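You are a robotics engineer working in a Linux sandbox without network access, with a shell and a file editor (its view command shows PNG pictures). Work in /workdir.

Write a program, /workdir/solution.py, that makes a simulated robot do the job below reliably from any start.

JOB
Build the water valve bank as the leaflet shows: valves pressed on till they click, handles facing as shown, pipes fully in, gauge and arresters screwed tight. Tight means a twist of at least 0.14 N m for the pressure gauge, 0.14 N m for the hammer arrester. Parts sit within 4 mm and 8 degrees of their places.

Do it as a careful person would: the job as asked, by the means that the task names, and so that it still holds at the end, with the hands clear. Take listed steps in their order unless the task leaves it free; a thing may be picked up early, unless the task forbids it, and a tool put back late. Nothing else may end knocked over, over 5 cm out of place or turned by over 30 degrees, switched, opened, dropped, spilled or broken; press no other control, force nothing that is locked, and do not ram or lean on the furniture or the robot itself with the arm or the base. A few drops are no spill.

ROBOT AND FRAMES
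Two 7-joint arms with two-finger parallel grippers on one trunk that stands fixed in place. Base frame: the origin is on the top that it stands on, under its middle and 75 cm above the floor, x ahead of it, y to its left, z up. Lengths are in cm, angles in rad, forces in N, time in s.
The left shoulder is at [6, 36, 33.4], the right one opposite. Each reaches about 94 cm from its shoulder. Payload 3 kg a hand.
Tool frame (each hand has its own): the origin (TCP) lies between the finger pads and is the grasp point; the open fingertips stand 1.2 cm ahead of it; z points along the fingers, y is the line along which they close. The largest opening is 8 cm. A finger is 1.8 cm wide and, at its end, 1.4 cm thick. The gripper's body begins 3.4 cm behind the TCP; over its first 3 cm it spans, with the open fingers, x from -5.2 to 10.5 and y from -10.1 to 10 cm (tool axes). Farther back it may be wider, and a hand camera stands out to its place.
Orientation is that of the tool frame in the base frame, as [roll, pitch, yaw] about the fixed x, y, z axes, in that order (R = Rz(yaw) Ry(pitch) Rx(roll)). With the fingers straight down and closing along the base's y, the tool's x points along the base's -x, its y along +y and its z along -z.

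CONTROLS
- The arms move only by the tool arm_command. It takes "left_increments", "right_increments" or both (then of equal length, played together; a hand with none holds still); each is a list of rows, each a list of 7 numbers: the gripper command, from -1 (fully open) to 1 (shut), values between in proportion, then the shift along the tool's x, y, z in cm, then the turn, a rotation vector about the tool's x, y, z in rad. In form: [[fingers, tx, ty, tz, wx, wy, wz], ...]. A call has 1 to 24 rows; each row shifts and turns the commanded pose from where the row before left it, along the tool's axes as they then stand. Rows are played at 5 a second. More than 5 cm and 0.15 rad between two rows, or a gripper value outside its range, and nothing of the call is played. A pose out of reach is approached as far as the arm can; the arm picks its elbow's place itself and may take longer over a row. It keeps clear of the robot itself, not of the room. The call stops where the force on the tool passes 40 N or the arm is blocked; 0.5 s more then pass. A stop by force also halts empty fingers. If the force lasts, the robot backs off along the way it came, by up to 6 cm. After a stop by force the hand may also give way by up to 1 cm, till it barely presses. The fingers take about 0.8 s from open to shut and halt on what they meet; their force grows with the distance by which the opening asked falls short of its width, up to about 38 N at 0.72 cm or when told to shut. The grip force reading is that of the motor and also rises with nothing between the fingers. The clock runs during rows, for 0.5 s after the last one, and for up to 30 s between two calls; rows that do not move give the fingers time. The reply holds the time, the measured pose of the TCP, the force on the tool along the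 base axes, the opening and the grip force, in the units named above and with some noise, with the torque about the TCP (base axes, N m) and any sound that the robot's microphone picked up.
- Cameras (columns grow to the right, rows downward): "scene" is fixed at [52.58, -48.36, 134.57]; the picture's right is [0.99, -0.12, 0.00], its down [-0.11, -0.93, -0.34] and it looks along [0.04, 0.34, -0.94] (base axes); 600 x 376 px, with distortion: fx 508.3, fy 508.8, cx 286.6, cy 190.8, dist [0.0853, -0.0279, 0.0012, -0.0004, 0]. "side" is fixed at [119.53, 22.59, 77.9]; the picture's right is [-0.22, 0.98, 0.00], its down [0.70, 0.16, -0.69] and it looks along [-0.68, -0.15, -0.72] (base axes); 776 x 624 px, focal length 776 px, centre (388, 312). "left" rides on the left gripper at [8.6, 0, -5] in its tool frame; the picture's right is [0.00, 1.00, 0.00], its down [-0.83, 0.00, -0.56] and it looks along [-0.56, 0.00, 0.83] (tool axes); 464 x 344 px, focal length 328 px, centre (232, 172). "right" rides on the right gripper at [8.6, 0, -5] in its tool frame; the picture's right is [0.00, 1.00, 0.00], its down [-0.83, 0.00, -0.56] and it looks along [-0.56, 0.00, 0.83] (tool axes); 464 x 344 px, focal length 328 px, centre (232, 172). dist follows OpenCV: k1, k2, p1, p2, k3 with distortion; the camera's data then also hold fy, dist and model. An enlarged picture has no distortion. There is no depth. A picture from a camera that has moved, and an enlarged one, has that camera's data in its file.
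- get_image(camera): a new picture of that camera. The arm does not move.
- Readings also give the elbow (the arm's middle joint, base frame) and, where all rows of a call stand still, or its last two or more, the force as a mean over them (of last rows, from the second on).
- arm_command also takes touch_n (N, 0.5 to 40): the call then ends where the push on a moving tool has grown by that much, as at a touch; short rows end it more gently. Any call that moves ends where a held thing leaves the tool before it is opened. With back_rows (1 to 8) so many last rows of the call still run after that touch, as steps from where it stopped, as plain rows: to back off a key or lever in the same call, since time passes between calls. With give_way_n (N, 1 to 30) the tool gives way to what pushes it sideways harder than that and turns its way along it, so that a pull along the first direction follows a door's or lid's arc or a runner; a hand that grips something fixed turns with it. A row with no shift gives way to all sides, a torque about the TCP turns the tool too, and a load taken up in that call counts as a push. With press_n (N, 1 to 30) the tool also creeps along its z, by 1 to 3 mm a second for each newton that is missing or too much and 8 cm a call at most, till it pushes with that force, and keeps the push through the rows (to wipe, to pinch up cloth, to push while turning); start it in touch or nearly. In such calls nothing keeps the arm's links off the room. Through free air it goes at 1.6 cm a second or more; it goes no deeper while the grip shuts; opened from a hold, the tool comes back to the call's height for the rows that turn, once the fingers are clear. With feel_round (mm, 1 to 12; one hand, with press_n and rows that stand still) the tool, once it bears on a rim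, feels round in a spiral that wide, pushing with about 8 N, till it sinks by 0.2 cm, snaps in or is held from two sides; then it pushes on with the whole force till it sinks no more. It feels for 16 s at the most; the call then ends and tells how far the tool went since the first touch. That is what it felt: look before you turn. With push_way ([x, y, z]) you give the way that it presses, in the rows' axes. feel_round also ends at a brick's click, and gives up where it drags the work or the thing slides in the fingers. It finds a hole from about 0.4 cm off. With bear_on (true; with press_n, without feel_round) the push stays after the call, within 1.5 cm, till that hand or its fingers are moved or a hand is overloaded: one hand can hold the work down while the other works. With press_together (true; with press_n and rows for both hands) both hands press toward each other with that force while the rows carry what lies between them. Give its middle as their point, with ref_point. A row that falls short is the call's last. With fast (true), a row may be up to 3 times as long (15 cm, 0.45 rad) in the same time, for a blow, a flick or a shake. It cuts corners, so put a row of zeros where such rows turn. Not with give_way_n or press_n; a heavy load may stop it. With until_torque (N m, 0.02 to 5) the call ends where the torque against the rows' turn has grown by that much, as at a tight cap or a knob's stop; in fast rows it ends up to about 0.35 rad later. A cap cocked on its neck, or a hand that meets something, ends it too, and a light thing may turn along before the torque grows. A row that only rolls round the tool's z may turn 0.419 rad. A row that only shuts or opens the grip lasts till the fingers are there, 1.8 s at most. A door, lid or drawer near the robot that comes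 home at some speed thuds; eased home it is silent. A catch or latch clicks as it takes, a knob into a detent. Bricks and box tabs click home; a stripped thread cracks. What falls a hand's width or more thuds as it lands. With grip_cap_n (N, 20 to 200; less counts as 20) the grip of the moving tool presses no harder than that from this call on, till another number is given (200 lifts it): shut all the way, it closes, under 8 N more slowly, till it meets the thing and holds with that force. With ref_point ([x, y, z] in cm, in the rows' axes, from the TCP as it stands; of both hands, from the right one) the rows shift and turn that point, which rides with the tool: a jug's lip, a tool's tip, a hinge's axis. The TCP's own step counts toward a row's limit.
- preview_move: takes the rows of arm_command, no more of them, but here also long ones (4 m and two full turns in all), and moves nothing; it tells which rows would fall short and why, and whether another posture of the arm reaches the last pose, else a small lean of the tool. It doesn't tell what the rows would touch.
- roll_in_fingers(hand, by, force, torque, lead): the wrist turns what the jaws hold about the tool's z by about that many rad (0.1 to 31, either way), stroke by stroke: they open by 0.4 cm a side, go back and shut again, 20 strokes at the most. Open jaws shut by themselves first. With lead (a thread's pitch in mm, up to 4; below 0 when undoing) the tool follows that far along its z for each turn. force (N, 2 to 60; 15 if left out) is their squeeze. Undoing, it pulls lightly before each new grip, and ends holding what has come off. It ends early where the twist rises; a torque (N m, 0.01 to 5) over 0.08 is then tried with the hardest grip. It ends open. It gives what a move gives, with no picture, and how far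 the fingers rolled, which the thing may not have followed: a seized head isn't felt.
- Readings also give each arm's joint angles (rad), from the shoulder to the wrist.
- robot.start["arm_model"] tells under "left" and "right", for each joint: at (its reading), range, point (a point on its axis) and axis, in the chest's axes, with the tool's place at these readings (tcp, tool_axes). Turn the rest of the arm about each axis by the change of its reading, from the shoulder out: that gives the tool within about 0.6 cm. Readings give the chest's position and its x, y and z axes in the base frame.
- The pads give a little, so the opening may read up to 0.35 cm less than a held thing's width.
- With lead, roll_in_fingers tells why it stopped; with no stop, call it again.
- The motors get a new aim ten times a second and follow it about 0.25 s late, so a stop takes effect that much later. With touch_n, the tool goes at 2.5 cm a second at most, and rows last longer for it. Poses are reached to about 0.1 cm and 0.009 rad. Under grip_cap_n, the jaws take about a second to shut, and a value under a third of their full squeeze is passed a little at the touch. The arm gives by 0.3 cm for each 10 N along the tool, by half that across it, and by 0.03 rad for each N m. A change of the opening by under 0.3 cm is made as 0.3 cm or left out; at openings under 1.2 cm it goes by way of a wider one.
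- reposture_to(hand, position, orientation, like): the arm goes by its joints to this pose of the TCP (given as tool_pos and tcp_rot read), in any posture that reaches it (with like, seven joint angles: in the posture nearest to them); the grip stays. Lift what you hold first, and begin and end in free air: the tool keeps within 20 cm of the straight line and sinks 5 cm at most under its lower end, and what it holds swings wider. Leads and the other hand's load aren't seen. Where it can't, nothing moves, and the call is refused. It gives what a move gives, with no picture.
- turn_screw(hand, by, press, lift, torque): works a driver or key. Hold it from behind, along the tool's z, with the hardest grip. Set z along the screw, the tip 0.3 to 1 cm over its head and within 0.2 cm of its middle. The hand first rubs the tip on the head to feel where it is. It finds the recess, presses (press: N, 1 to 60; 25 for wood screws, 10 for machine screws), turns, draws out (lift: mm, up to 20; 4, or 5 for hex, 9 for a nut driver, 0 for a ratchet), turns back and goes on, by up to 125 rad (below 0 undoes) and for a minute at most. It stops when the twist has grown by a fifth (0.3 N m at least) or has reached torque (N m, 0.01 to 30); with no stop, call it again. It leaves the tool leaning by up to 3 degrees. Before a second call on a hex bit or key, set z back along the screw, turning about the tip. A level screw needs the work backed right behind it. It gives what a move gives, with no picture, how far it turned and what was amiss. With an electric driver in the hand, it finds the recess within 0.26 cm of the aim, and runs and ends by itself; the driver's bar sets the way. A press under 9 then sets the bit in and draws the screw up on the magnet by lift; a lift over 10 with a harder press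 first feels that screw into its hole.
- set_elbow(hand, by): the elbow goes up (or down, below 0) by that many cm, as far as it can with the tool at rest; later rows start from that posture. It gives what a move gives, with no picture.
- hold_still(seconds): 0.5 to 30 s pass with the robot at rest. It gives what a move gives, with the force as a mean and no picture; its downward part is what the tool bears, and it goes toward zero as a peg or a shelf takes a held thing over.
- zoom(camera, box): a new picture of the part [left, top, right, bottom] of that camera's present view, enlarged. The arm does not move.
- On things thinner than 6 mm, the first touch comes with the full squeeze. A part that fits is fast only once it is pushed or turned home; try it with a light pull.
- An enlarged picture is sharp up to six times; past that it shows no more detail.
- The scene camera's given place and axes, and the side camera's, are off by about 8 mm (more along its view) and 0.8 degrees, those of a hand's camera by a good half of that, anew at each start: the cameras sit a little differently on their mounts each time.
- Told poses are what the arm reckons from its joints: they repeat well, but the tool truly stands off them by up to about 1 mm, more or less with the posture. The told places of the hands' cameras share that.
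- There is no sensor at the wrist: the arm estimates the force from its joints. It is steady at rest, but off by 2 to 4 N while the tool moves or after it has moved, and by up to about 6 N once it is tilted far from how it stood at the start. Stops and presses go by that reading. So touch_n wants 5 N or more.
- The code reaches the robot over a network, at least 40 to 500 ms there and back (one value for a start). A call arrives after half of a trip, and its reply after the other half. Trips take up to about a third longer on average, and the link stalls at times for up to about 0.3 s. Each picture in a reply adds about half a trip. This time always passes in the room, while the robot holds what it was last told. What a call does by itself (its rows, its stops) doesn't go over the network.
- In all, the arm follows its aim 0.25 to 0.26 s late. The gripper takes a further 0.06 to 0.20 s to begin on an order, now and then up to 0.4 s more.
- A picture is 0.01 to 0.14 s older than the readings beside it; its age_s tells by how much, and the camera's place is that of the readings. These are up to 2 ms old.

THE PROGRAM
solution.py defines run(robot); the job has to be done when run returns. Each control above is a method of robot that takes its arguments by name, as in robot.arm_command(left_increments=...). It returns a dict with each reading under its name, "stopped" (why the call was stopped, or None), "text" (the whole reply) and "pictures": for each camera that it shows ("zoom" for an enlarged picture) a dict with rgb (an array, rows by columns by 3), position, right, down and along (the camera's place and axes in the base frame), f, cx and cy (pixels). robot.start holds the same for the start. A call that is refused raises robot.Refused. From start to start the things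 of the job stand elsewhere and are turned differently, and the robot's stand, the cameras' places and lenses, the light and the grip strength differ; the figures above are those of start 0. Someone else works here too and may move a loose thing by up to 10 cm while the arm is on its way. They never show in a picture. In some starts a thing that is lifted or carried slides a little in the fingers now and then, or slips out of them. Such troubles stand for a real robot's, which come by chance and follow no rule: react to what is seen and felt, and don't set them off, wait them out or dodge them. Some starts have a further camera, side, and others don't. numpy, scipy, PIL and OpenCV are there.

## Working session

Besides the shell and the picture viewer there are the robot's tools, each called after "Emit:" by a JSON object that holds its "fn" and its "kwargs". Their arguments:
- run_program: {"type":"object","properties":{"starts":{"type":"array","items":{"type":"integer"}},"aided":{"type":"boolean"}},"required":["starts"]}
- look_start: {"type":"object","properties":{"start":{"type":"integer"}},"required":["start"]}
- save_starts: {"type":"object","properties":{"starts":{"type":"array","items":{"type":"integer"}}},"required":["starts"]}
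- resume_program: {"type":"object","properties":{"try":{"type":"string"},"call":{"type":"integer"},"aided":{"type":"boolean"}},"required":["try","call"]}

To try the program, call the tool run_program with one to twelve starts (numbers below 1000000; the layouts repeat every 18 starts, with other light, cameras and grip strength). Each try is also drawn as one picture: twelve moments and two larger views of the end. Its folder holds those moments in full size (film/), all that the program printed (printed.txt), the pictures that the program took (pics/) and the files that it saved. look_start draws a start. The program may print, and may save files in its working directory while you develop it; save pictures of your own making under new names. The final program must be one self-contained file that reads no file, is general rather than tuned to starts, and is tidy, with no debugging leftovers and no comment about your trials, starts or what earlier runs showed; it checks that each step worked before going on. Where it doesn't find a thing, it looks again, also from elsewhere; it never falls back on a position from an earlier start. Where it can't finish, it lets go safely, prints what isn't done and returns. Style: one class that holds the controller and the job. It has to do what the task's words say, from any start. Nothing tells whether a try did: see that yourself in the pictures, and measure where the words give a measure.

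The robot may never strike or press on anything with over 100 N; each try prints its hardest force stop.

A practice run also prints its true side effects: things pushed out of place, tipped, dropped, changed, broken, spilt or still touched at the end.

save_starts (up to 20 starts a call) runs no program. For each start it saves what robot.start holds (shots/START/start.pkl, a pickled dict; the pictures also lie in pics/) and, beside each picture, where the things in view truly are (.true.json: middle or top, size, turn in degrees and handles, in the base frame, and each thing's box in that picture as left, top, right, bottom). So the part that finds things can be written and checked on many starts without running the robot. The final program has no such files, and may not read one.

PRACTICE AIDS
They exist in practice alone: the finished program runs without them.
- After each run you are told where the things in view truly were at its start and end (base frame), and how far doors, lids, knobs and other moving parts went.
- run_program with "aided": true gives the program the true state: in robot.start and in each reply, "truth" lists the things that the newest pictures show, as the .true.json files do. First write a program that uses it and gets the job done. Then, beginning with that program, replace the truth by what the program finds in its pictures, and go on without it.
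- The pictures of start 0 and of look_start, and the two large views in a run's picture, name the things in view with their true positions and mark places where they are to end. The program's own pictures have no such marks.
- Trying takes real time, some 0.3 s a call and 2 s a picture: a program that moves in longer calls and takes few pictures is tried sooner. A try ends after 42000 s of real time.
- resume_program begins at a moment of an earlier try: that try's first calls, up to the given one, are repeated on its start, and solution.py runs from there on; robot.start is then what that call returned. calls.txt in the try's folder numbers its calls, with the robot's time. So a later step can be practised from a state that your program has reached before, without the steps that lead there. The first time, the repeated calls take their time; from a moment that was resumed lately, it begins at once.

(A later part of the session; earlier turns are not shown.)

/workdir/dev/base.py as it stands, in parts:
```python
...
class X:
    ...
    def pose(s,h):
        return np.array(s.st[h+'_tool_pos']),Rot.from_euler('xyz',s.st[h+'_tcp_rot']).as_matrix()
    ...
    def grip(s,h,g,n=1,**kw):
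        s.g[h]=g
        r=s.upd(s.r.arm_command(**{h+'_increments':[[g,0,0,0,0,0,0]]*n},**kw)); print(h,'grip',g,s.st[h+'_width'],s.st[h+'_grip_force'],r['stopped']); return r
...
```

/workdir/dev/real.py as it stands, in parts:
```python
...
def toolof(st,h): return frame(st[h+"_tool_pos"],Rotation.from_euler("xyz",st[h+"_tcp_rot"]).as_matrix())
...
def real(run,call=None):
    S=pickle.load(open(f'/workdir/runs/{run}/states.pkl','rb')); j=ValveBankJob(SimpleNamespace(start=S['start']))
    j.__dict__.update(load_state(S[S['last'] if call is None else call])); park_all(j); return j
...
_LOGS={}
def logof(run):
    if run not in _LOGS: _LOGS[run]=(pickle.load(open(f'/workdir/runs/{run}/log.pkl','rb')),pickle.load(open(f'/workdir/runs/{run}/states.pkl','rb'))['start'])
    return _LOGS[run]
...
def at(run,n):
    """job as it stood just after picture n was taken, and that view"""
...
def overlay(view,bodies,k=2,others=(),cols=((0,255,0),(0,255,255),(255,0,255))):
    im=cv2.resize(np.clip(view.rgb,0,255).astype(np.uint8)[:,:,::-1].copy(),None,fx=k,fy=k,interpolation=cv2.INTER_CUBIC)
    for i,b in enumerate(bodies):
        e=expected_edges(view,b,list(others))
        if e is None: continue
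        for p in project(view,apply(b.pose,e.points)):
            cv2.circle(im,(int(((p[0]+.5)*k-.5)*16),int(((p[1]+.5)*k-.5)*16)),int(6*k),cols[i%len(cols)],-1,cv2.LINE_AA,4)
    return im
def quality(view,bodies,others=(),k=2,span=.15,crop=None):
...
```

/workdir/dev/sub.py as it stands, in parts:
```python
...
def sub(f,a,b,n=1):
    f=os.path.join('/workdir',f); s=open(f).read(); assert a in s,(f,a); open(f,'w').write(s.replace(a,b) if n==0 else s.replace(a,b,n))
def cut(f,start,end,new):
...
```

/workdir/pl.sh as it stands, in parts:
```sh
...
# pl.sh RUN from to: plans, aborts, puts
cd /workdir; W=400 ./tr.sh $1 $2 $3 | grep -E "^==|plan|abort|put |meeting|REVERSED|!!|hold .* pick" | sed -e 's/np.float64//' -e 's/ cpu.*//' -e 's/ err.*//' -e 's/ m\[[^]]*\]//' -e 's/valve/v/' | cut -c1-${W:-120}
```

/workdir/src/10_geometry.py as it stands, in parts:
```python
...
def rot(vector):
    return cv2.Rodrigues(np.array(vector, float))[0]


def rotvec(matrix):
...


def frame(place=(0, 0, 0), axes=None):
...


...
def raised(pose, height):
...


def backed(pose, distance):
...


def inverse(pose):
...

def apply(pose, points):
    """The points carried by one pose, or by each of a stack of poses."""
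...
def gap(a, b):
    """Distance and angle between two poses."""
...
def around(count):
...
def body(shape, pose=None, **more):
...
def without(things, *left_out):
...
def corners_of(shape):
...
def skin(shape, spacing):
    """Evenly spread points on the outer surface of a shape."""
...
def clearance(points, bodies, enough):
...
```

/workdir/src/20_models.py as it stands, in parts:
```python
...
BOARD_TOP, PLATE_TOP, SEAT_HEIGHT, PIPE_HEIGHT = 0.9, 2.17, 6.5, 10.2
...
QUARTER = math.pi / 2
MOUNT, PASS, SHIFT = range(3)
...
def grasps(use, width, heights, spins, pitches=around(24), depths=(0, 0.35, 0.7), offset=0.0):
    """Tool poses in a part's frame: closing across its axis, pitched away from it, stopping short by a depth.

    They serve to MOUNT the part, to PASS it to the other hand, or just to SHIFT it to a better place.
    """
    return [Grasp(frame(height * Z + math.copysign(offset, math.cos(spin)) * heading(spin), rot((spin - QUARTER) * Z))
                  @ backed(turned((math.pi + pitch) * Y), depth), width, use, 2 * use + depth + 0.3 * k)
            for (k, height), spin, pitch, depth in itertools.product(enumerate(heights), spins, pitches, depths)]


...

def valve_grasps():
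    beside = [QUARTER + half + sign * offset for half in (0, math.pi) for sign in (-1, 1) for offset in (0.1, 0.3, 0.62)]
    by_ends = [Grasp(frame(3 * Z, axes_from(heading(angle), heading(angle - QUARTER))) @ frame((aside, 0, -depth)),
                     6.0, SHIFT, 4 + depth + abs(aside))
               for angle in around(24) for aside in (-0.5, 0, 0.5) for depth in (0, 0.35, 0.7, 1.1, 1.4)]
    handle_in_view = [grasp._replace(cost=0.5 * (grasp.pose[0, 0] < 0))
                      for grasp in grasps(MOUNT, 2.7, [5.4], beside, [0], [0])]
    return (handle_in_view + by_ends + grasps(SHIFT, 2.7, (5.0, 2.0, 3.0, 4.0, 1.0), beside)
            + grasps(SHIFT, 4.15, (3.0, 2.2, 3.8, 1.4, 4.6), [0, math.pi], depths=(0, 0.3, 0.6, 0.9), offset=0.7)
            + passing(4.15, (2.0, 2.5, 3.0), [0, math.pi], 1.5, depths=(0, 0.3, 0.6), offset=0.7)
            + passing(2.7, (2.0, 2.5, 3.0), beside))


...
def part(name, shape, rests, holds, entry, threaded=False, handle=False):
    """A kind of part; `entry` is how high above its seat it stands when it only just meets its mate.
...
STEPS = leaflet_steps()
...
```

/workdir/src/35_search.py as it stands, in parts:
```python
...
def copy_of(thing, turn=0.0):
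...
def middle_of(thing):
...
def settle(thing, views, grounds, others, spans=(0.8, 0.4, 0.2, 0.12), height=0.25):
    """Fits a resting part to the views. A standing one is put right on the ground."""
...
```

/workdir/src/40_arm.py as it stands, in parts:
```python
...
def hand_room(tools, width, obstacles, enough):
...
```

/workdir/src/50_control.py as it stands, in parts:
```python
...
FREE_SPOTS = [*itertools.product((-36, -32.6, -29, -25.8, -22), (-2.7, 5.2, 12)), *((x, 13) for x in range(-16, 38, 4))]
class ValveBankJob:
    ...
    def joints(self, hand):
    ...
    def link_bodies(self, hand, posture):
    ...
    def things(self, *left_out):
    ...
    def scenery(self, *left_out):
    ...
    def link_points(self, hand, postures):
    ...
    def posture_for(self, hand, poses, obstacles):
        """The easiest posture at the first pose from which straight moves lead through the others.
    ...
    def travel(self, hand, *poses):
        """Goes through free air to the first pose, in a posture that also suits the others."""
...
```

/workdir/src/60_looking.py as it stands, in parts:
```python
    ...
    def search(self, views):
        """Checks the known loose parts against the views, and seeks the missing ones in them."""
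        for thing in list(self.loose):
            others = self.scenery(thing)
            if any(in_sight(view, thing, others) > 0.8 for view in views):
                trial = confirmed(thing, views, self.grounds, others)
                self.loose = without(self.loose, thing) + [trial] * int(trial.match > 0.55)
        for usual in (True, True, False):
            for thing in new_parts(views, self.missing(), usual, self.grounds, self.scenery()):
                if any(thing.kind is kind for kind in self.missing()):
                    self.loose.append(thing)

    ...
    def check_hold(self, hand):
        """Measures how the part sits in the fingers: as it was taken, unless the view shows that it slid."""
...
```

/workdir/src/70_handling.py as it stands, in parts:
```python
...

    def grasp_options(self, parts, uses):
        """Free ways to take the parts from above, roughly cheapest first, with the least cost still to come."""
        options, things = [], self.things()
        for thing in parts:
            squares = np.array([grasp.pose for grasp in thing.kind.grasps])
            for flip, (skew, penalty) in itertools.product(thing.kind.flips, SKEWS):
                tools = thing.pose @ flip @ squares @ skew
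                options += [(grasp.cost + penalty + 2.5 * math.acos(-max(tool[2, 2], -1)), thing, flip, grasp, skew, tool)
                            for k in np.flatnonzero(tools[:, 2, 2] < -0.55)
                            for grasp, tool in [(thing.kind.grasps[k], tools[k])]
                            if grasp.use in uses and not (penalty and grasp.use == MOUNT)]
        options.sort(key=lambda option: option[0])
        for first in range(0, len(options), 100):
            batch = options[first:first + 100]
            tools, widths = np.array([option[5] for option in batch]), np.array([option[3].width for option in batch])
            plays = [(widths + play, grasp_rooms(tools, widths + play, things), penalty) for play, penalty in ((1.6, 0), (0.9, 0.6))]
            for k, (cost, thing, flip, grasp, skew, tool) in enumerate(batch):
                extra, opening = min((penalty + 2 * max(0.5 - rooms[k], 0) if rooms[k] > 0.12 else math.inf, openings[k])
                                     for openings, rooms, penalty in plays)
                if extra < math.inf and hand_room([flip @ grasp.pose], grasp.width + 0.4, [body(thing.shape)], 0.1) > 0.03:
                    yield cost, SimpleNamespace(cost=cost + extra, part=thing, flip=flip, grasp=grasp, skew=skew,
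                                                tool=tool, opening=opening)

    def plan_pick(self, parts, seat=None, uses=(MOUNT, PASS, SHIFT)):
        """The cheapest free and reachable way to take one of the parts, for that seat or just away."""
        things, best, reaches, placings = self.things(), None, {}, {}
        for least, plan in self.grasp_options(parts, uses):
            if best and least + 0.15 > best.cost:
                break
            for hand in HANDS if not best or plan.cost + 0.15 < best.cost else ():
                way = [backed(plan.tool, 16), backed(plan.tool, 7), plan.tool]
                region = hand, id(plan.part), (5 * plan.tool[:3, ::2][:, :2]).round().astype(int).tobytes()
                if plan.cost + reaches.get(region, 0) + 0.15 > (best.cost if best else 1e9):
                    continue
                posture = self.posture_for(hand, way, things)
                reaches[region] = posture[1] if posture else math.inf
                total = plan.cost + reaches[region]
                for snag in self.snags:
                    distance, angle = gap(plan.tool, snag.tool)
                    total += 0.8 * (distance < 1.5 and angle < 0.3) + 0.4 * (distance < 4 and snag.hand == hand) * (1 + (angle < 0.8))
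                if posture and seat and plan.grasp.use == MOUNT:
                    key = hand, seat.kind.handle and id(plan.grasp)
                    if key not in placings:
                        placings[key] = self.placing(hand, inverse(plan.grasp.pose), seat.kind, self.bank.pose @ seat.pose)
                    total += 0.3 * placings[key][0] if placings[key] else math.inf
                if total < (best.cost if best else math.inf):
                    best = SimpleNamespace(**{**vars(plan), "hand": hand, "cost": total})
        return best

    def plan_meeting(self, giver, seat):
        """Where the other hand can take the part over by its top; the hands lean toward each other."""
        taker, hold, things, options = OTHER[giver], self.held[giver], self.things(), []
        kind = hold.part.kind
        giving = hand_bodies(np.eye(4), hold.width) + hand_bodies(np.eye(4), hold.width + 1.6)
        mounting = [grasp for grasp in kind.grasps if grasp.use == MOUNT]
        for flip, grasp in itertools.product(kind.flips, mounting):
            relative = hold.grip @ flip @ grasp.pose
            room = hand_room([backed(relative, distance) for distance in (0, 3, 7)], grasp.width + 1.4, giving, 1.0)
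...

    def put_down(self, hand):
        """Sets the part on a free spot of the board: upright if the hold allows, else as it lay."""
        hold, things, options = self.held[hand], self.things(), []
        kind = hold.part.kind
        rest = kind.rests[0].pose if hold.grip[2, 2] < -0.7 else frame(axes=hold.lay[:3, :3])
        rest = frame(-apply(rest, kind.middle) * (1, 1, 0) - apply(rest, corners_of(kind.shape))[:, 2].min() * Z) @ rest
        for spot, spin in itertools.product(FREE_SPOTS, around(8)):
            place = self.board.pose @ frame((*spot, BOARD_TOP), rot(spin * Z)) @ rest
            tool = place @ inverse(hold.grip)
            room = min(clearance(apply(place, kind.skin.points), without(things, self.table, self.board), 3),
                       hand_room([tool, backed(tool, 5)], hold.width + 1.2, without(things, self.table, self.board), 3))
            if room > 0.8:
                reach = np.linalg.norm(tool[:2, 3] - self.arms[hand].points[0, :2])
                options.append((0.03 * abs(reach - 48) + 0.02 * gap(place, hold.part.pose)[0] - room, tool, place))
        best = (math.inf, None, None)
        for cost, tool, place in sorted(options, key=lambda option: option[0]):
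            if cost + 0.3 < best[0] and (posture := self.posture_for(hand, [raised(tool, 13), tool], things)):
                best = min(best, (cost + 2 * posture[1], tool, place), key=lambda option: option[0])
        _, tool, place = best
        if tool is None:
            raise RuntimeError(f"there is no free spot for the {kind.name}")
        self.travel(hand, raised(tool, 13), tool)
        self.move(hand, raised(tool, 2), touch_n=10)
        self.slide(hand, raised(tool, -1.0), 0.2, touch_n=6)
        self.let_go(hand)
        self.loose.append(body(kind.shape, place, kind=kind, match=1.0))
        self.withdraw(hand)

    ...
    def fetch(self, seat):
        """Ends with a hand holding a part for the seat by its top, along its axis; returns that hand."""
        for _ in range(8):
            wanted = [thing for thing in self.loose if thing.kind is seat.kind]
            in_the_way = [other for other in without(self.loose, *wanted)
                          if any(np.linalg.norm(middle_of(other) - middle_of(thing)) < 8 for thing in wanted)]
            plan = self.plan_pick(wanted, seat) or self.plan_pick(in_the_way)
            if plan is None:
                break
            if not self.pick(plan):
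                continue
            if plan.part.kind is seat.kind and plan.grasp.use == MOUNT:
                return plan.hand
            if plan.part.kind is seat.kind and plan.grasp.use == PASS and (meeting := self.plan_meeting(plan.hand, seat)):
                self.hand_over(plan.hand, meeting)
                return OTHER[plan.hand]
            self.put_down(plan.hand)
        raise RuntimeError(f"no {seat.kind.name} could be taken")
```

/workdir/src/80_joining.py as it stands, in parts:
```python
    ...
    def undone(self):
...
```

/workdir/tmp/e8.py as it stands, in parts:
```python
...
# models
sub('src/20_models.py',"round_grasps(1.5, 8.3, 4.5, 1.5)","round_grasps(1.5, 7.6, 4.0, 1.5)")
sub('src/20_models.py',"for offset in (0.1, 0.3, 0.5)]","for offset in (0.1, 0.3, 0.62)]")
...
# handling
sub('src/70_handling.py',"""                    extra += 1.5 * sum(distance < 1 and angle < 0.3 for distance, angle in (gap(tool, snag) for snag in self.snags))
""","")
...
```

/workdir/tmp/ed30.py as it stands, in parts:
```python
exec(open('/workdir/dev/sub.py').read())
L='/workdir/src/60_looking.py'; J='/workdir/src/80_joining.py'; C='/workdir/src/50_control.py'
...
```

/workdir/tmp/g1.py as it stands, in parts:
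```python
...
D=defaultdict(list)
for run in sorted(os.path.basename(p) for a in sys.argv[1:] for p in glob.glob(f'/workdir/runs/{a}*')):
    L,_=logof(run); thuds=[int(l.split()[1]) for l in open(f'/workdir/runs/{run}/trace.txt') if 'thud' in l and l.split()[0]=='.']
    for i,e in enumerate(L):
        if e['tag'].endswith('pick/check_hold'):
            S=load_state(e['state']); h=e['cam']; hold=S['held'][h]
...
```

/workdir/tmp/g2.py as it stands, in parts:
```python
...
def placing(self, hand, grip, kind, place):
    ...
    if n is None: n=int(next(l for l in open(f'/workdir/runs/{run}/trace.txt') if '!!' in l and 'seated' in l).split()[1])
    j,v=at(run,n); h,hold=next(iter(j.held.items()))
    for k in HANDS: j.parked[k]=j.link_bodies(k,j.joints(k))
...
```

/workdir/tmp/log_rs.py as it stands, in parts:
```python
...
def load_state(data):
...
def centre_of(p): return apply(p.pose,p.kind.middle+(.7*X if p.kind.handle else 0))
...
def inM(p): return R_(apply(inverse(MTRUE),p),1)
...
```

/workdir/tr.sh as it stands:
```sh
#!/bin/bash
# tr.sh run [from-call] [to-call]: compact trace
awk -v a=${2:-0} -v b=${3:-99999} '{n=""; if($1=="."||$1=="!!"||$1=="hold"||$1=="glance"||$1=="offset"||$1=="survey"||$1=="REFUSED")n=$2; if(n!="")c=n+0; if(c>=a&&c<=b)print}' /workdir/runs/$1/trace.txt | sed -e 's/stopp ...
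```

```bash
cd /workdir && sed -i 's/    j,v=at(run,n); h,hold/    n=max(e["n"] for e in L if e["n"]<=n); j,v=at(run,n); h,hold/' tmp/g2.py && sed -i 's/for k in HANDS: j.parked\[k\]=.*/j.held={}; park_all(j)/' tmp/g2.py && python3 tmp/g2.py | sed -e 's/np.float64//g' | awk '/^031/||NR<14'
cat > tmp/v2.py <<'E'
exec(open('/workdir/dev/real.py').read())
j,v=at('031_start249',825); 
p=min(j.loose,key=lambda p:np.linalg.norm(inM(middle_of(p))-np.array([-22.3,12,3.9])))
print([t for t in j.e['truth'] if 'valve' in t['name'] and t['centre'][2]<5],centre_of(p),np.degrees(rotvec(p.pose)))
t=copy_of(p); print(settle(t,[v],j.grounds,j.scenery(p)),centre_of(t),np.degrees(rotvec(t.pose)))
cv2.imwrite('/workdir/tmp/a.png',np.hstack([overlay(v,[p]),quality(v,[t])]))
E
python3 tmp/v2.py; cat src/35_search.py | sed -n 1,200p
```

```text
031_start250 637 right ((1.03), (0.0), -125.0) [0.02, -0.02, 5.48] [-0.001, 0.0, -1.0]
    0.5 [((-1.18), (0.0), 84.0), ((-1.18), (0.21), 84.0)]
    0.5 [((-0.49), (0.0), 73.0), ((-0.49), (0.46), 73.0)]
    0.5 [((1.0), (0.0), 55.0), ((1.0), None, 55.0)]
    0.5 [((-1.2), (0.0), 96.0), ((-1.2), (0.09), 96.0)]
    0.5 [((-0.49), (0.0), 107.0), ((-0.49), (0.04), 107.0)]
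    0.5 [((1.07), (0.0), 126.0), ((1.07), (0.01), 126.0)]
    0.0 [((-0.98), (0.86), -96.0), ((-0.98), (0.0), -96.0)]
    0.0 [((-0.49), (1.88), -107.0), ((-0.49), (0.0), -107.0)]
    0.0 [((1.0), None, -125.0), ((1.0), (0.0), -125.0)]
    0.0 [((-1.2), (0.4), -84.0), ((-1.2), (0.0), -84.0)]
    0.0 [((-0.49), (0.18), -73.0), ((-0.49), (0.0), -73.0)]
    0.0 [((1.07), (0.05), -54.0), ((1.07), (0.0), -54.0)]
031_start251 1267 right ((0.94), (0.0), -125.0) [0.05, -0.04, 5.44] [0.001, 0.0, -1.0]
031_start249 742 right ((1.1), (0.0), -125.0) [-0.04, 0.03, 5.41] [0.003, 0.0, -1.0]
[{'name': 'blue valve', 'centre': [26.6, -2.5, 3.9], 'size': [2.7, 4.2, 6.0], 'yaw': -48.0, 'tilt': 0, 'foot_top_z': [0.9, 6.9]}] [26.49  -2.484  3.908] [  -0.113    0.016 -137.755]
0.46178548490687243 [26.59  -2.504  3.906] [  -0.088    0.013 -137.82 ]
def pinned(thing, view, others, way):
    """The share found in place of those edges that would show a shift of the thing along the way."""
    if (edges := expected_edges(view, thing, others)) is None:
        return 0.0
    scale = scale_at(view, apply(thing.pose, edges.points.mean(0)))
    found, trust, clear = measured_edges(view, thing, edges, max(round(0.15 * scale), 3))
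    trust *= ramp(np.abs(slopes(view, thing, edges)[0][:, :3] @ (way @ thing.pose[:3, :3])) / scale, 0.1, 0.25)
    return trust @ ((clear > 0.3) & (np.abs(found) < 1 + 0.08 * scale)) / max(trust.sum(), 5)


def tone_map(view, tone, blur):
    """Where the picture shows the tone; a bright bevel shows as a sharp change of colour."""
    if tone == BEVEL:
        contrast = cv2.morphologyEx(view.rgb, cv2.MORPH_GRADIENT, np.ones((3, 3)))
        return cv2.GaussianBlur(ramp(contrast.max(2) / (view.rgb.mean(2) + 60), 0.1, 0.35), (0, 0), blur)
    return cv2.GaussianBlur(likeness(view.rgb, tone), (0, 0), blur)


def key_pixels(view, key, spacing):
    """Pixels that show the key tone, about `spacing` apart."""
    peaks = cv2.dilate(tone_map(view, key, 0.7), np.ones((spacing, spacing)))[::spacing, ::spacing]
    return np.argwhere(peaks > (0.65 if key == WHITE else 0.5))[:, ::-1] * float(spacing)


def on_level(view, pixels, heights):
    eye, rays = rays_of(view, pixels)
    return eye + rays * ((heights - eye[2]) / np.minimum(rays[:, 2], -1e-3))[:, None]


def guesses(view, kind, rest, pixels, blur, grounds=()):
    """Resting poses that put an anchor of the kind on one of the pixels, with their scores, best first.

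    A pose scores where the faces it turns to the camera show their tones, and loses where the key
    tone goes on past its outline. Without grounds, things rest on the table.
    """
    points, normals, tones = kind.skin
    shuffled = np.random.default_rng(0).permutation(len(points))
    groups = [(tone, worth, shuffled[tones[shuffled] == tone][:90])
              for tone, worth in {**TRUST, BEVEL: 0.5}.items() if (tones == tone).sum() > 8]
    maps = {tone: tone_map(view, tone, blur) for tone, _, _ in groups}
    rim = shuffled[tones[shuffled] == rest.key]
    eye, total, found = camera_pose(view)[:3, 3], sum(worth for _, worth, _ in groups), []

    def shown(tone, places, weights):
        spots = project(view, places)
        values = np.where(in_picture(view, spots), sampled(maps[tone], spots), 0.3)
        return (values * weights).sum(1) / (weights.sum(1) + 0.5)

    for anchor in rest.anchors:
        heights = np.full(len(pixels), apply(rest.pose, anchor)[2])
        heights += ground_under(grounds, on_level(view, pixels, heights + BOARD_TOP), -FOOT)
        spots = on_level(view, pixels, heights)
        toward = (eye - spots) / np.linalg.norm(eye - spots, axis=1)[:, None]
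        for angle in around(rest.headings):
            axes = rot(angle * Z) @ rest.pose[:3, :3]
            offsets, ways = (points - anchor) @ axes.T, normals @ axes.T
            score = np.zeros(len(spots))
            for tone, worth, chosen in groups:
                chosen = chosen[(ways[chosen] @ toward.T).max(1) > 0.2]
                if len(chosen):
                    score += worth / total * shown(tone, spots[:, None] + offsets[chosen],
                                                   np.maximum(toward @ ways[chosen].T, 0))
            edge = rim[np.abs(ways[rim] @ toward.T).min(1) < 0.4][:40]
            if len(edge):
                score -= 0.6 * shown(rest.key, spots[:, None] + offsets[edge] + 0.6 * ways[edge],
                                     np.abs(toward @ ways[edge].T) < 0.4)
            found += [(score[k], frame(spots[k] - axes @ anchor, axes), pixels[k])
                      for k in np.argsort(-score)[:25 + 600 // rest.headings] if score[k] > 0.1]
    return sorted(found, key=lambda guess: -guess[0])


def ground_under(grounds, points, inset=0.0):
    """Height of the table or the grounds, which are the board and the manifold's plate, below each point."""
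    heights = np.zeros(len(points))
    for ground, top in zip(grounds, (BOARD_TOP, PLATE_TOP)):
        slab, local = ground.shape[0], apply(inverse(ground.pose), points) * (1, 1, 0)
        heights[outside(slab, local + slab.middle[2] * Z) < -inset] = top
    return heights


def level_freedom(thing):
    return freedom(thing, (3, 3, 0.001), (1e-4, 1e-4, 0.1))


def part_freedom(thing, shift, turn, axes, pivot):
    """Like `freedom`, but a round part keeps its spin, which no picture shows."""
    _, pose, information = freedom(thing, shift, turn, axes, pivot)
    information[5, 5] += 0 if thing.kind.handle else 1e6
    return thing, pose, information


def copy_of(thing, turn=0.0):
    return body(thing.shape, thing.pose @ turned(turn * Z), kind=thing.kind)


def middle_of(thing):
    return apply(thing.pose, thing.kind.middle)


def upright(thing):
    return abs(thing.pose[2, 2]) > 0.99


def headroom(thing, grounds):
    """How far the part is above the ground; negative if it would be sunk into it."""
    points = apply(thing.pose, thing.kind.skin.points[::2])
    return (points[:, 2] - ground_under(grounds, points, 0.4)).min()


def settle(thing, views, grounds, others, spans=(0.8, 0.4, 0.2, 0.12), height=0.25):
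    """Fits a resting part to the views. A standing one is put right on the ground."""
    middle = thing.kind.middle
    if not upright(thing):
        free = part_freedom(thing, (1.5, 1.5, height), (0.25, 0.25, 0.4), np.eye(4), middle)
        return fit(thing, views, others, [free], spans) * (abs(thing.pose[2, 2]) < 0.75)
    for stage in (spans[:1], spans[1:]) if spans[1:] else (spans,):
        level = ground_under(grounds, middle_of(thing)[None], -FOOT)[0]
        thing.pose = raised(thing.pose, level + middle[2] - middle_of(thing)[2])
        match = fit(thing, views, others, [part_freedom(thing, (1.5, 1.5, 0.01), (0.002, 0.002, 0.4), np.eye(4), middle)], stage)
        if match < 0.25:
            break
    return match


def bed(thing, views, grounds, others):
    """Lays a part that lies all but flat right on the ground, if the views allow; pictures tell depth badly."""
    levels = ground_under(grounds, apply(thing.pose, thing.kind.core), 0.2)
    middle = middle_of(thing) * (1, 1, 0) + (levels[0] + thing.kind.girth) * Z
    if abs(thing.pose[2, 2]) < 0.12 and np.ptp(levels) == 0 and abs(middle[2] - middle_of(thing)[2]) < 0.6:
        flat = copy_of(thing)
        flat.pose = frame(middle, axes_from(thing.pose[:3, 2] * (1, 1, 0), thing.pose[:3, 0])) @ frame(-thing.kind.middle)
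        level = frame(axes=axes_from(flat.pose[:3, 2], Z))
        free = part_freedom(flat, (0.04, 0.5, 0.5), (0.1, 0.01, 0.2), level, thing.kind.middle)
        if fit(flat, views, others, [free], (0.3, 0.2, 0.12)) > thing.match - 0.08:
            thing.pose = flat.pose


def agreement(thing, views, others):
    """The area on which the views bear out the part's key tone, less that on which they don't."""
    total, key = 0.0, thing.kind.rests[0].key
    for view in views:
        if (grid := pixel_grid(view, thing, 700)) is not None:
            _, owner, tone = cast(view, [thing, *others, *view.screens], grid)
            shown = likeness(sampled(view.rgb, grid), key).ravel()[(owner == 0) & (tone == key)]
            total += (2 * shown - 1).sum() * ((grid[1, 1, 0] - grid[0, 0, 0]) / scale_at(view, middle_of(thing))) ** 2
    return total


def in_sight(view, thing, others):
    """The share of the part's length that the view shows."""
    spots = project(view, apply(thing.pose, thing.kind.core))
    return (in_picture(view, spots, 6) & (cast(view, [thing, *others, *view.screens], spots)[1] == 0)).mean()


def overlaps(thing, others):
    return clearance(apply(thing.pose, thing.kind.core), others, 0.3) < 0.2


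def unexplained(view, key, pixels, known, margin):
    """Which of the pixels lie clear of the screens and of the key tone on known things."""
    halo = margin * np.array([(0, 0), (1, 0), (-1, 0), (0, 1), (0, -1)])
    _, owner, tone = cast(view, view.screens + known, pixels[:, None] + halo)
    return ~((tone == key) | (tone == COPPER) & (key == BRASS) | ((tone == PLAIN) & (owner < len(view.screens)))).reshape(-1, 5).any(1)


def hints_in(view, kind, rest, grounds, known, tries=5):
    """Likely parts of the kind, resting that way, that the view shows besides the known things."""
    scale = min(scale_at(view, on_level(view, view.size[None] / 2, np.zeros(1))[0]), 25)
    pixels = key_pixels(view, rest.key, max(2, round(0.45 * scale)))
    spots = apply(inverse(grounds[0].pose), on_level(view, pixels, np.full(len(pixels), 2.0)))
    pixels = pixels[(np.abs(spots[:, :2] - (0, 8)) < (60, 32)).all(1)]
    if len(pixels):
        pixels = pixels[unexplained(view, rest.key, pixels, known, 0.35 * scale)]
    tried, found = [], []
    for _, pose, pixel in guesses(view, kind, rest, pixels, max(0.7, 0.15 * scale), grounds) if len(pixels) else ():
        ends, thing = apply(pose, [kind.middle, rest.anchors[0]]), body(kind.shape, pose, kind=kind)
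        if len(tried) == tries + len(found):
            break
        if (any(np.abs(ends - other).max() < 1.3 and abs(pose[:3, 2] @ axis) > 0.9 for other, axis in tried)
                or cast(view, found, pixel)[1][0] >= 0 or clearance(apply(pose, kind.core), known, 0) < -0.4
                or in_sight(view, thing, known) < 0.45):
            continue
        tried.append((ends, pose[:3, 2]))
        thing.match = settle(thing, [view], grounds, known + found)
        if thing.match > 0.5 and not overlaps(thing, known + found):
            found.append(thing)
    return found


def confirmed(thing, views, grounds, others):
    """A copy of the part fitted to all views that show it; one view alone counts for less."""
    views = [view for view in views if in_sight(view, thing, others) > 0.45]
    height = 0.5 if len(views) > 1 else 0.25
    best = copy_of(thing)
    best.match = settle(best, views, grounds, others, height=height)
    if thing.kind.handle and best.match > 0.4:
        def merit(other):
            return agreement(other, views, others) + 4 * min(headroom(other, grounds) + 0.3, 0)

        rolled = max((copy_of(best, roll) for roll in around(20)), key=merit)
```

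View /workdir/tmp/a.png

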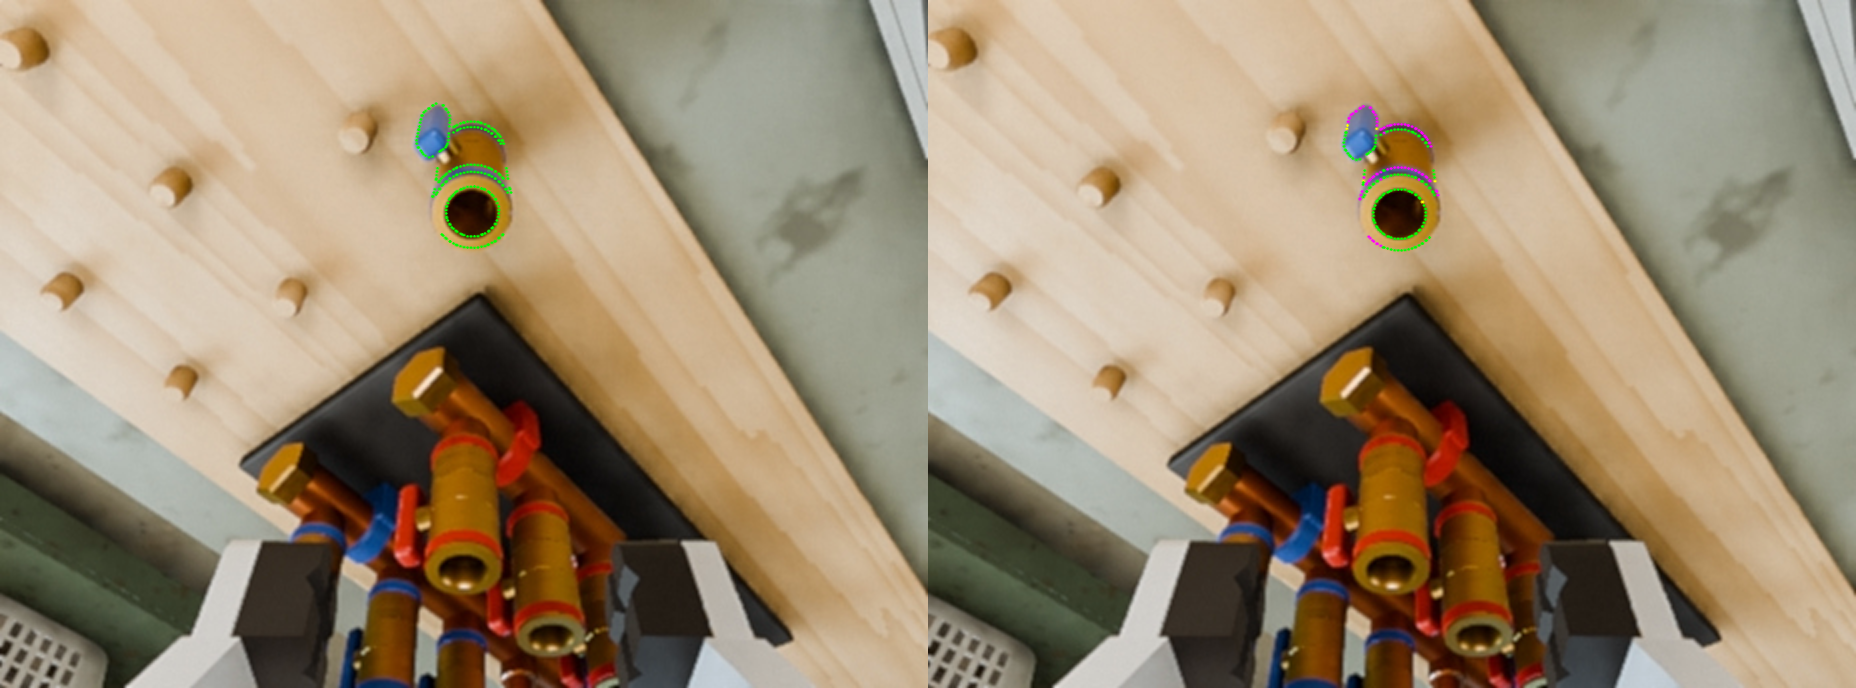

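```bash
cd /workdir && cat > tmp/g3.py <<'E'
exec(open('/workdir/dev/real.py').read())
for run,n in (('031_start250',639),('031_start251',1269),('031_start249',744)):
    L,_=logof(run); nxt=next(e for e in L if e['n']>n)
    n=max(e["n"] for e in L if e["n"]<=n); j,v=at(run,n); h,hold=next(iter(j.held.items()))
    q=np.array(nxt['st']['left_joint angles']); print(q,j.joints(h)); j.parked['left']=j.link_bodies('left',q)
    seat=STEPS[9]; place=j.bank.pose@seat.pose
    print(j.placing(h,hold.grip,seat.kind,place) is not None, len(j.mounted), [t.seat.name for t in j.mounted][-2:])
    j.parked['left']=[]
    print(j.placing(h,hold.grip,seat.kind,place) is not None)
    tool=place@inverse(hold.grip); p=j.posture_for(h,[raised(tool,12),raised(tool,5),tool],j.things()); print(p)
    if p: 
        pts=j.link_points(h,p[0][None]); print([round(clearance(pts,[b],6),1) for b in j.link_bodies('left',q)])
    _LOGS.clear()
E
python3 tmp/g3.py
```

```text
[-0.787 -0.421  0.003  2.328  0.003  1.232  0.155] [ 0.408 -0.131 -0.033  2.601  0.853  1.241 -2.899]
True 9 ['blue valve at port 2', 'blue valve at port 3']
True
(array([ 0.671,  0.396, -0.003,  1.771,  0.003,  0.975, -1.073]), np.float64(4.4987260286739456e-05))
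[np.float64(6.0), np.float64(6.0), np.float64(6.0), np.float64(6.0), np.float64(6.0)]
[-0.794 -0.419  0.01   2.327  0.003  1.234  0.154] [ 0.405 -0.131 -0.028  2.608  0.848  1.248 -2.876]
True 9 ['blue valve at port 2', 'blue valve at port 3']
True
(array([ 0.677,  0.387, -0.003,  1.784,  0.   ,  0.97 , -1.072]), np.float64(4.1769655644605704e-05))
[np.float64(6.0), np.float64(6.0), np.float64(6.0), np.float64(6.0), np.float64(6.0)]
[-0.754 -0.419 -0.024  2.328 -0.012  1.232  0.168] [ 0.368 -0.136  0.003  2.618  0.86   1.257 -2.896]
True 9 ['blue valve at port 2', 'blue valve at port 3']
True
(array([ 0.677,  0.389, -0.003,  1.783, -0.002,  0.971, -1.072]), np.float64(4.3085650386274586e-05))
[np.float64(6.0), np.float64(6.0), np.float64(6.0), np.float64(6.0), np.float64(6.0)]
```

```bash
cd /workdir && cat > tmp/g3.py <<'E'
exec(open('/workdir/dev/real.py').read())
for run,n in (('031_start250',639),('031_start251',1269),('031_start249',744)):
    L,_=logof(run); nxt=next(e for e in L if e['n']>n)
    n=max(e["n"] for e in L if e["n"]<=n); j,v=at(run,n); h,hold=next(iter(j.held.items())); g0=hold.grip
    j.check_hold(h); print(j.e['tag'],np.degrees(rotvec(inverse(g0)@hold.grip)))
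    q=np.array(nxt['st']['left_joint angles']); j.parked['left']=j.link_bodies('left',q)
    seat=STEPS[9]; place=j.bank.pose@seat.pose; tool=place@inverse(hold.grip)
    print(j.placing(h,hold.grip,seat.kind,place) is not None, [(t.seat.name,round(hand_room([tool,raised(tool,3)],4,[t],1.2),2)) for t in j.mounted if hand_room([tool,raised(tool,3)],4,[t],1.2)<1.2])
    _LOGS.clear()
E
python3 tmp/g3.py;  W=200 ./tr.sh 031_start250 625 640 | cut -c1-170
```

```text
mount/fetch/hand_over/check_hold [ -1.501   0.608 -15.578]
False [('arrester on the COLD bar', np.float64(0.11)), ('blue valve at port 3', np.float64(0.46))]
mount/fetch/hand_over/check_hold [ -0.782  -0.072 -14.993]
False [('arrester on the COLD bar', np.float64(0.22)), ('blue valve at port 3', np.float64(0.55))]
mount/fetch/hand_over/check_hold [ -2.079  -0.989 -14.815]
False [('arrester on the COLD bar', np.float64(0.23)), ('blue valve at port 3', np.float64(0.56))]
  hold 626 hand_over m[0.79,0.78,0.09,0.09,0.13] w4.09 tcp[0.64,0.03,1.87] ax[-1.0,-0.0,0.016] err[0.03,0.42,0.09] y72.0 t51/51
  hold 630 hand_over m[0.8,0.77,0.05,0.1,0.14] w4.09 tcp[0.61,-0.01,1.82] ax[-1.0,-0.001,0.016] err[0.05,0.28,0.18] y72.0 t51/51
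  hold 637 hand_over m[0.56,0.96] SLID w2.58 tcp[0.02,-0.14,5.42] ax[-0.004,-0.025,-1.0] err[0.03,0.07,0.13] y73.0 t50/50
   !! 639 set_on the blue valve cannot be seated the way it is held fit 0.96
blue valve at port 4: the blue valve cannot be seated the way it is held
```

```bash
cd /workdir && cat > tmp/g4.py <<'E'
exec(open('/workdir/dev/real.py').read())
from collections import defaultdict
D=defaultdict(list)
for run in sorted(os.path.basename(p) for a in sys.argv[1:] for p in glob.glob(f'/workdir/runs/{a}*')):
    L,_=logof(run); planned=None
    for i,e in enumerate(L):
        if e['tag'].endswith('hand_over/check_hold') or e['tag'].endswith('pick/check_hold'):
            S=load_state(e['state']); hold=S['held'].get(e['cam'])
            if hold and hold.part.kind.handle and hold.width<3 and hold.taken[2,2]<-.9:
                c=inverse(hold.taken)[:3,1]; planned=(math.degrees(math.atan2(c[1],c[0]))%180-90,hold.width)
        if planned and e['tag'].endswith('set_on/aim/check_hold'):
            h=e['cam']; tool=toolof(e['st'],h)
            ts=[t for t in e['truth'] if 'valve' in t['name'] and np.linalg.norm(np.subtract(t['centre'],tool[:3,3]))<4]
            if ts:
                a=(math.degrees(math.atan2(tool[1,1],tool[0,1]))-(ts[0]['yaw']-90))%180-90
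                D[round(planned[0]/3)*3].append((round(a),planned[1],e['st'][h+'_width']))
            planned=None
    _LOGS.clear()
for k in sorted(D): print(k,' '.join(f'{a}/{w:.2f}/{v:.2f}' for a,w,v in sorted(D[k])[::1+len(D[k])//14]))
E
python3 tmp/g4.py 028 030 031
```

```text
-36 -56/2.55/2.55 -35/2.69/2.69 -34/2.71/2.71 -28/2.67/2.67 -26/2.66/2.66 -22/2.64/2.60 -19/2.58/2.58 -18/2.54/2.54 -18/2.56/2.56 -18/2.57/2.57 -18/2.58/2.58 -17/2.55/2.53 -14/2.62/2.62
-18 -18/2.58/2.58 -17/2.58/2.58 -16/2.58/2.58
-6 -7/2.64/2.64 -5/2.66/2.66 -5/2.68/2.68
6 16/2.56/2.56
18 17/2.56/2.56 17/2.58/2.58 17/2.60/2.57 18/2.56/2.56 18/2.56/2.56 18/2.56/2.56 18/2.58/2.58
36 16/2.58/2.58 18/2.55/2.55 18/2.58/2.58 19/2.55/2.55 20/2.61/2.58 35/2.66/2.66 35/2.67/2.67 35/2.70/2.70 36/2.66/2.66 38/2.66/2.66 44/2.66/2.66 53/2.54/2.54 53/2.58/2.56 55/2.55/2.53
```

```bash
cd /workdir && rm -rf src_bak_031 && cp -r src src_bak_031 && cat > tmp/e1.py <<'E'
exec(open('/workdir/dev/sub.py').read())
sub('20_models.py','2 * use + depth + 0.3 * k)','2 * use + 2 * depth + 0.3 * k)')
sub('20_models.py','''def valve_grasps():
    beside = [QUARTER + half + sign * offset for half in (0, math.pi) for sign in (-1, 1) for offset in (0.1, 0.3, 0.62)]
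''','''def valve_grasps():
    """A valve's body has ten flats, and turns in the fingers till they lie on two of them."""
    beside = [QUARTER + half + sign * offset for half in (0, math.pi) for sign in (-1, 1) for offset in (0.31, 0.84)]
''')
sub('70_handling.py','''    def grasp_options(self, parts, uses):
        """Free ways to take the parts from above, roughly cheapest first, with the least cost still to come."""
        options, things = [], self.things()
''','''    def grasp_options(self, parts, uses, things):
        """Free ways to take the parts from above, roughly cheapest first, with the least cost still to come."""
        options = []
''')
sub('70_handling.py','''    def plan_pick(self, parts, seat=None, uses=(MOUNT, PASS, SHIFT)):
        """The cheapest free and reachable way to take one of the parts, for that seat or just away."""
        things, best, reaches, placings = self.things(), None, {}, {}
        for least, plan in self.grasp_options(parts, uses):
''','''    def plan_pick(self, parts, seat=None, uses=(MOUNT, PASS, SHIFT), foreseen=()):
        """The cheapest free and reachable way to take one of the parts, for that seat or just away."""
        things, best, reaches, placings = self.things() + list(foreseen), None, {}, {}
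        for least, plan in self.grasp_options(parts, uses, things):
''')
sub('70_handling.py','''    def plan_meeting(self, giver, seat):''','''    def prospect(self, thing):
        """The way to take a part from where it is once all valves are on the manifold, or None."""
        seat = next((seat for seat in self.undone() if seat.kind is thing.kind), None)
        valves = [body(seat.kind.shape, self.bank.pose @ seat.pose) for seat in self.undone() if seat.kind.handle]
        return self.plan_pick([thing], seat, foreseen=valves + [thing])

    def plan_put_down(self, hand):
        """Tool pose and part on a free spot from which it can be mounted: upright if the hold allows, else as it lay."""
        hold, things, options = self.held[hand], self.things(), []
        kind, above_board = hold.part.kind, without(things, self.table, self.board)
        rest = kind.rests[0].pose if hold.grip[2, 2] < -0.7 else frame(axes=hold.lay[:3, :3])
        rest = frame(-apply(rest, kind.middle) * (1, 1, 0) - apply(rest, corners_of(kind.shape))[:, 2].min() * Z) @ rest
        for spot, spin in itertools.product(FREE_SPOTS, around(8)):
            place = self.board.pose @ frame((*spot, BOARD_TOP), rot(spin * Z)) @ rest
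            tool = place @ inverse(hold.grip)
            room = min(clearance(apply(place, kind.skin.points), above_board, 3),
                       hand_room([tool, backed(tool, 5)], hold.width + 1.2, above_board, 3))
            if room > 0.8:
                reach = np.linalg.norm(tool[:2, 3] - self.arms[hand].points[0, :2])
                options.append((0.03 * abs(reach - 48) + 0.02 * gap(place, hold.part.pose)[0] - room, spot, tool, place))
        plans, trials = [], Counter()
        for cost, spot, tool, place in sorted(options, key=lambda option: option[0]):
            if trials[spot] < 4 and (posture := self.posture_for(hand, [raised(tool, 13), tool], things)):
                trials[spot] += 1
                thing = body(kind.shape, place, kind=kind, match=1.0)
                later = self.prospect(thing)
                useless = later is None or later.grasp.use == SHIFT
                plans.append((useless, cost + 2 * posture[1] + (later.cost if later else 20), tool, thing))
                if sum(not plan[0] for plan in plans) == 6:
                    break
        if not plans:
            raise RuntimeError(f"there is no free spot for the {kind.name}")
        return min(plans, key=lambda plan: plan[:2])[2:]

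    def plan_meeting(self, giver, seat):''')
cut('70_handling.py','    def put_down(self, hand):','        self.travel(hand, raised(tool, 13), tool)','''    def put_down(self, hand):
        tool, thing = self.plan_put_down(hand)
''')
sub('70_handling.py','self.loose.append(body(kind.shape, place, kind=kind, match=1.0))','self.loose.append(thing)')
sub('70_handling.py','''        """Ends with a hand holding a part for the seat by its top, along its axis; returns that hand."""
        for _ in range(8):
''','''        """Ends with a hand holding a part for the seat by its top, along its axis; returns that hand.

        Parts that the valves still to come would hem in are taken first, or else moved away.
        """
        for _ in range(8):
            ports = [apply(self.bank.pose, other.pose[:3, 3]) for other in self.undone() if other.kind.handle]
            hemmed_in = [thing for thing in self.loose if seat.kind.handle
                         and any(np.linalg.norm(middle_of(thing) - port) < 13 for port in ports) and not self.prospect(thing)]
''')
sub('70_handling.py','plan = self.plan_pick(wanted, seat) or self.plan_pick(in_the_way)','plan = self.plan_pick(hemmed_in) or self.plan_pick(wanted, seat) or self.plan_pick(in_the_way)')
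E
python3 tmp/e1.py; cat dev/sub.py; grep -n "def put_down" -A 12 src/70_handling.py; sed -n 200,281p src/35_search.py
```

```text
import os
def sub(f,a,b,n=1):
    f=os.path.join('/workdir',f); s=open(f).read(); assert a in s,(f,a); open(f,'w').write(s.replace(a,b) if n==0 else s.replace(a,b,n))
def cut(f,start,end,new):
    f=os.path.join('/workdir',f); s=open(f).read(); a=s.index(start); b=s.index(end,a) if end else len(s); open(f,'w').write(s[:a]+new+s[b:])
170:    def put_down(self, hand):
171-        """Sets the part on a free spot of the board: upright if the hold allows, else as it lay."""
172-        hold, things, options = self.held[hand], self.things(), []
173-        kind = hold.part.kind
174-        rest = kind.rests[0].pose if hold.grip[2, 2] < -0.7 else frame(axes=hold.lay[:3, :3])
175-        rest = frame(-apply(rest, kind.middle) * (1, 1, 0) - apply(rest, corners_of(kind.shape))[:, 2].min() * Z) @ rest
176-        for spot, spin in itertools.product(FREE_SPOTS, around(8)):
177-            place = self.board.pose @ frame((*spot, BOARD_TOP), rot(spin * Z)) @ rest
178-            tool = place @ inverse(hold.grip)
179-            room = min(clearance(apply(place, kind.skin.points), without(things, self.table, self.board), 3),
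180-                       hand_room([tool, backed(tool, 5)], hold.width + 1.2, without(things, self.table, self.board), 3))
181-            if room > 0.8:
182-                reach = np.linalg.norm(tool[:2, 3] - self.arms[hand].points[0, :2])
        rolled = max((copy_of(best, roll) for roll in around(20)), key=merit)
        if gap(rolled.pose, best.pose)[1] > 0.1:
            rolled.match = settle(rolled, views, grounds, others, height=height)
            best = max(best, rolled, key=lambda other: merit(other) + 5 * other.match)
    bed(best, views, grounds, others)
    best.match -= 0.12 * (len(views) < 2) + 0.4 * max(-0.4 - headroom(best, grounds), 0)
    return best


def new_parts(views, kinds, usual, grounds, known):
    """Parts that the views agree on besides the known things, resting in their usual ways or not."""
    found, doubtful = [], []

    def weigh(hints, enough):
        for hint in sorted(hints, key=lambda thing: -thing.match):
            if hint.match > 0.45 and not overlaps(hint, found):
                thing = confirmed(hint, views, grounds, known + found)
                if not overlaps(thing, known + found):
                    (found if thing.match > enough else doubtful).append(thing)

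    for view, kind in itertools.product(views, kinds):
        for rest in kind.rests[::-1]:
            if rest.usual == usual:
                weigh(hints_in(view, kind, rest, grounds, known + found), 0.76)
    weigh(list(doubtful), 0.6)
    return sorted(found, key=lambda thing: -thing.match)


def wrong_way_up(valve, view, others):
    """Whether a close view shows the valve's foot where its top was taken to be.

    Two fine seams run round its body, and they lie half a millimetre nearer to the foot.
    """
    valve = copy_of(valve)
    fit(valve, [view], others, [part_freedom(valve, 0.2, 0.05, None, valve.kind.middle)], (0.3, 0.15, 0.08))
    heights, eye = np.arange(-1.3, 1.3, 0.01), apply(inverse(valve.pose), camera_pose(view)[:3, 3])
    facing = np.array([heading(math.atan2(eye[1], eye[0]) + angle) for angle in np.linspace(-1, 1, 41)])
    points = apply(valve.pose, valve.kind.middle + 1.34 * facing[:, None] + heights[:, None] * Z)
    spots, depths = project(view, points), apply(inverse(camera_pose(view)), points[:, ::20])[..., 2]
    nearest = cast(view, [valve, *others, *view.screens], spots[:, ::20])[0].reshape(depths.shape)
    shown = (np.abs(nearest - depths) < 0.1).all(1) & in_picture(view, spots).all(1)
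    if shown.sum() < 10:
        return False
    light = np.log(sampled(view.rgb, spots[shown]).mean(2) + 25)
    lines = np.minimum(np.abs(light - median_filter(light, (1, 21), mode="nearest")), 0.2).mean(0)
    seams = [np.argmax(lines * side) for side in (heights < 0, heights > 0)]
    return lines[seams].min() > 0.04 and abs(np.ptp(heights[seams]) - 1.475) < 0.05 and heights[seams].mean() > 0.01


def manifold_in(view):
    """The manifold's pose as the view shows it, or None."""
    scale = scale_at(view, on_level(view, view.size[None] / 2, np.zeros(1))[0])
    pixels = key_pixels(view, RED, max(2, round(0.5 * scale)))[:6000]
    if not len(pixels):
        return None
    for _, pose, _ in guesses(view, MANIFOLD, MANIFOLD.rests[0], pixels, max(1.5, 0.4 * scale))[:3]:
        bank = body(MANIFOLD.shape, pose)
        match = fit(bank, [view], [], [level_freedom(bank), freedom(view.station, 0.9, 0.015)], (2, 1, 0.5))
        view.station.pose = np.eye(4)
        if match > 0.55:
            return bank.pose
    return None


def leaflet_in(view, board):
    """The leaflet, sought behind the board as the outline with the whitest inside; and how clear it is."""
    along, up = np.linspace(-20, 20, 21), np.linspace(1, 30, 16)
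    rim = [(x, height, 0, way) for x in along for height, way in ((0, 1), (31, -1))]
    rim = np.array(rim + [(side * 21.3, height, -side, 0) for height in up for side in (-1, 1)])
    sheet = np.array([X, (0, 0.5, 0.866)])
    white = cv2.GaussianBlur(likeness(view.rgb, WHITE), (0, 0), 1.0)
    best = (0.0, None)
    for angle, y in itertools.product(np.arange(-0.6, 0.6, 0.03), np.arange(18, 36, 0.6)):
        poses = np.array([board.pose @ frame((x, y, 0), rot(angle * Z)) for x in np.arange(-16, 16, 0.8)])
        inner, outer = (project(view, apply(poses, (rim[:, :2] + step * rim[:, 2:]) @ sheet)) for step in (0.6, -0.6))
        seen = in_picture(view, inner) & in_picture(view, outer)
        contrast = np.clip(sampled(white, inner) - sampled(white, outer), -0.1, 0.4) * np.minimum(sampled(white, inner), 1)
        scores = (contrast * seen).sum(1) / (seen.sum(1) + 15)
        best = max(best, (scores.max(), poses[scores.argmax()]), key=lambda guess: guess[0])
    return best

Traceback (most recent call last):
  File "/workdir/tmp/e1.py", line 2, in <module>
    sub('20_models.py','2 * use + depth + 0.3 * k)','2 * use + 2 * depth + 0.3 * k)')
    ~~~^^^^^^^^^^^^^^^^^^^^^^^^^^^^^^^^^^^^^^^^^^^^^^^^^^^^^^^^^^^^^^^^^^^^^^^^^^^^^^
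  File "<string>", line 3, in sub
FileNotFoundError: [Errno 2] No such file or directory: '/workdir/20_models.py'
```

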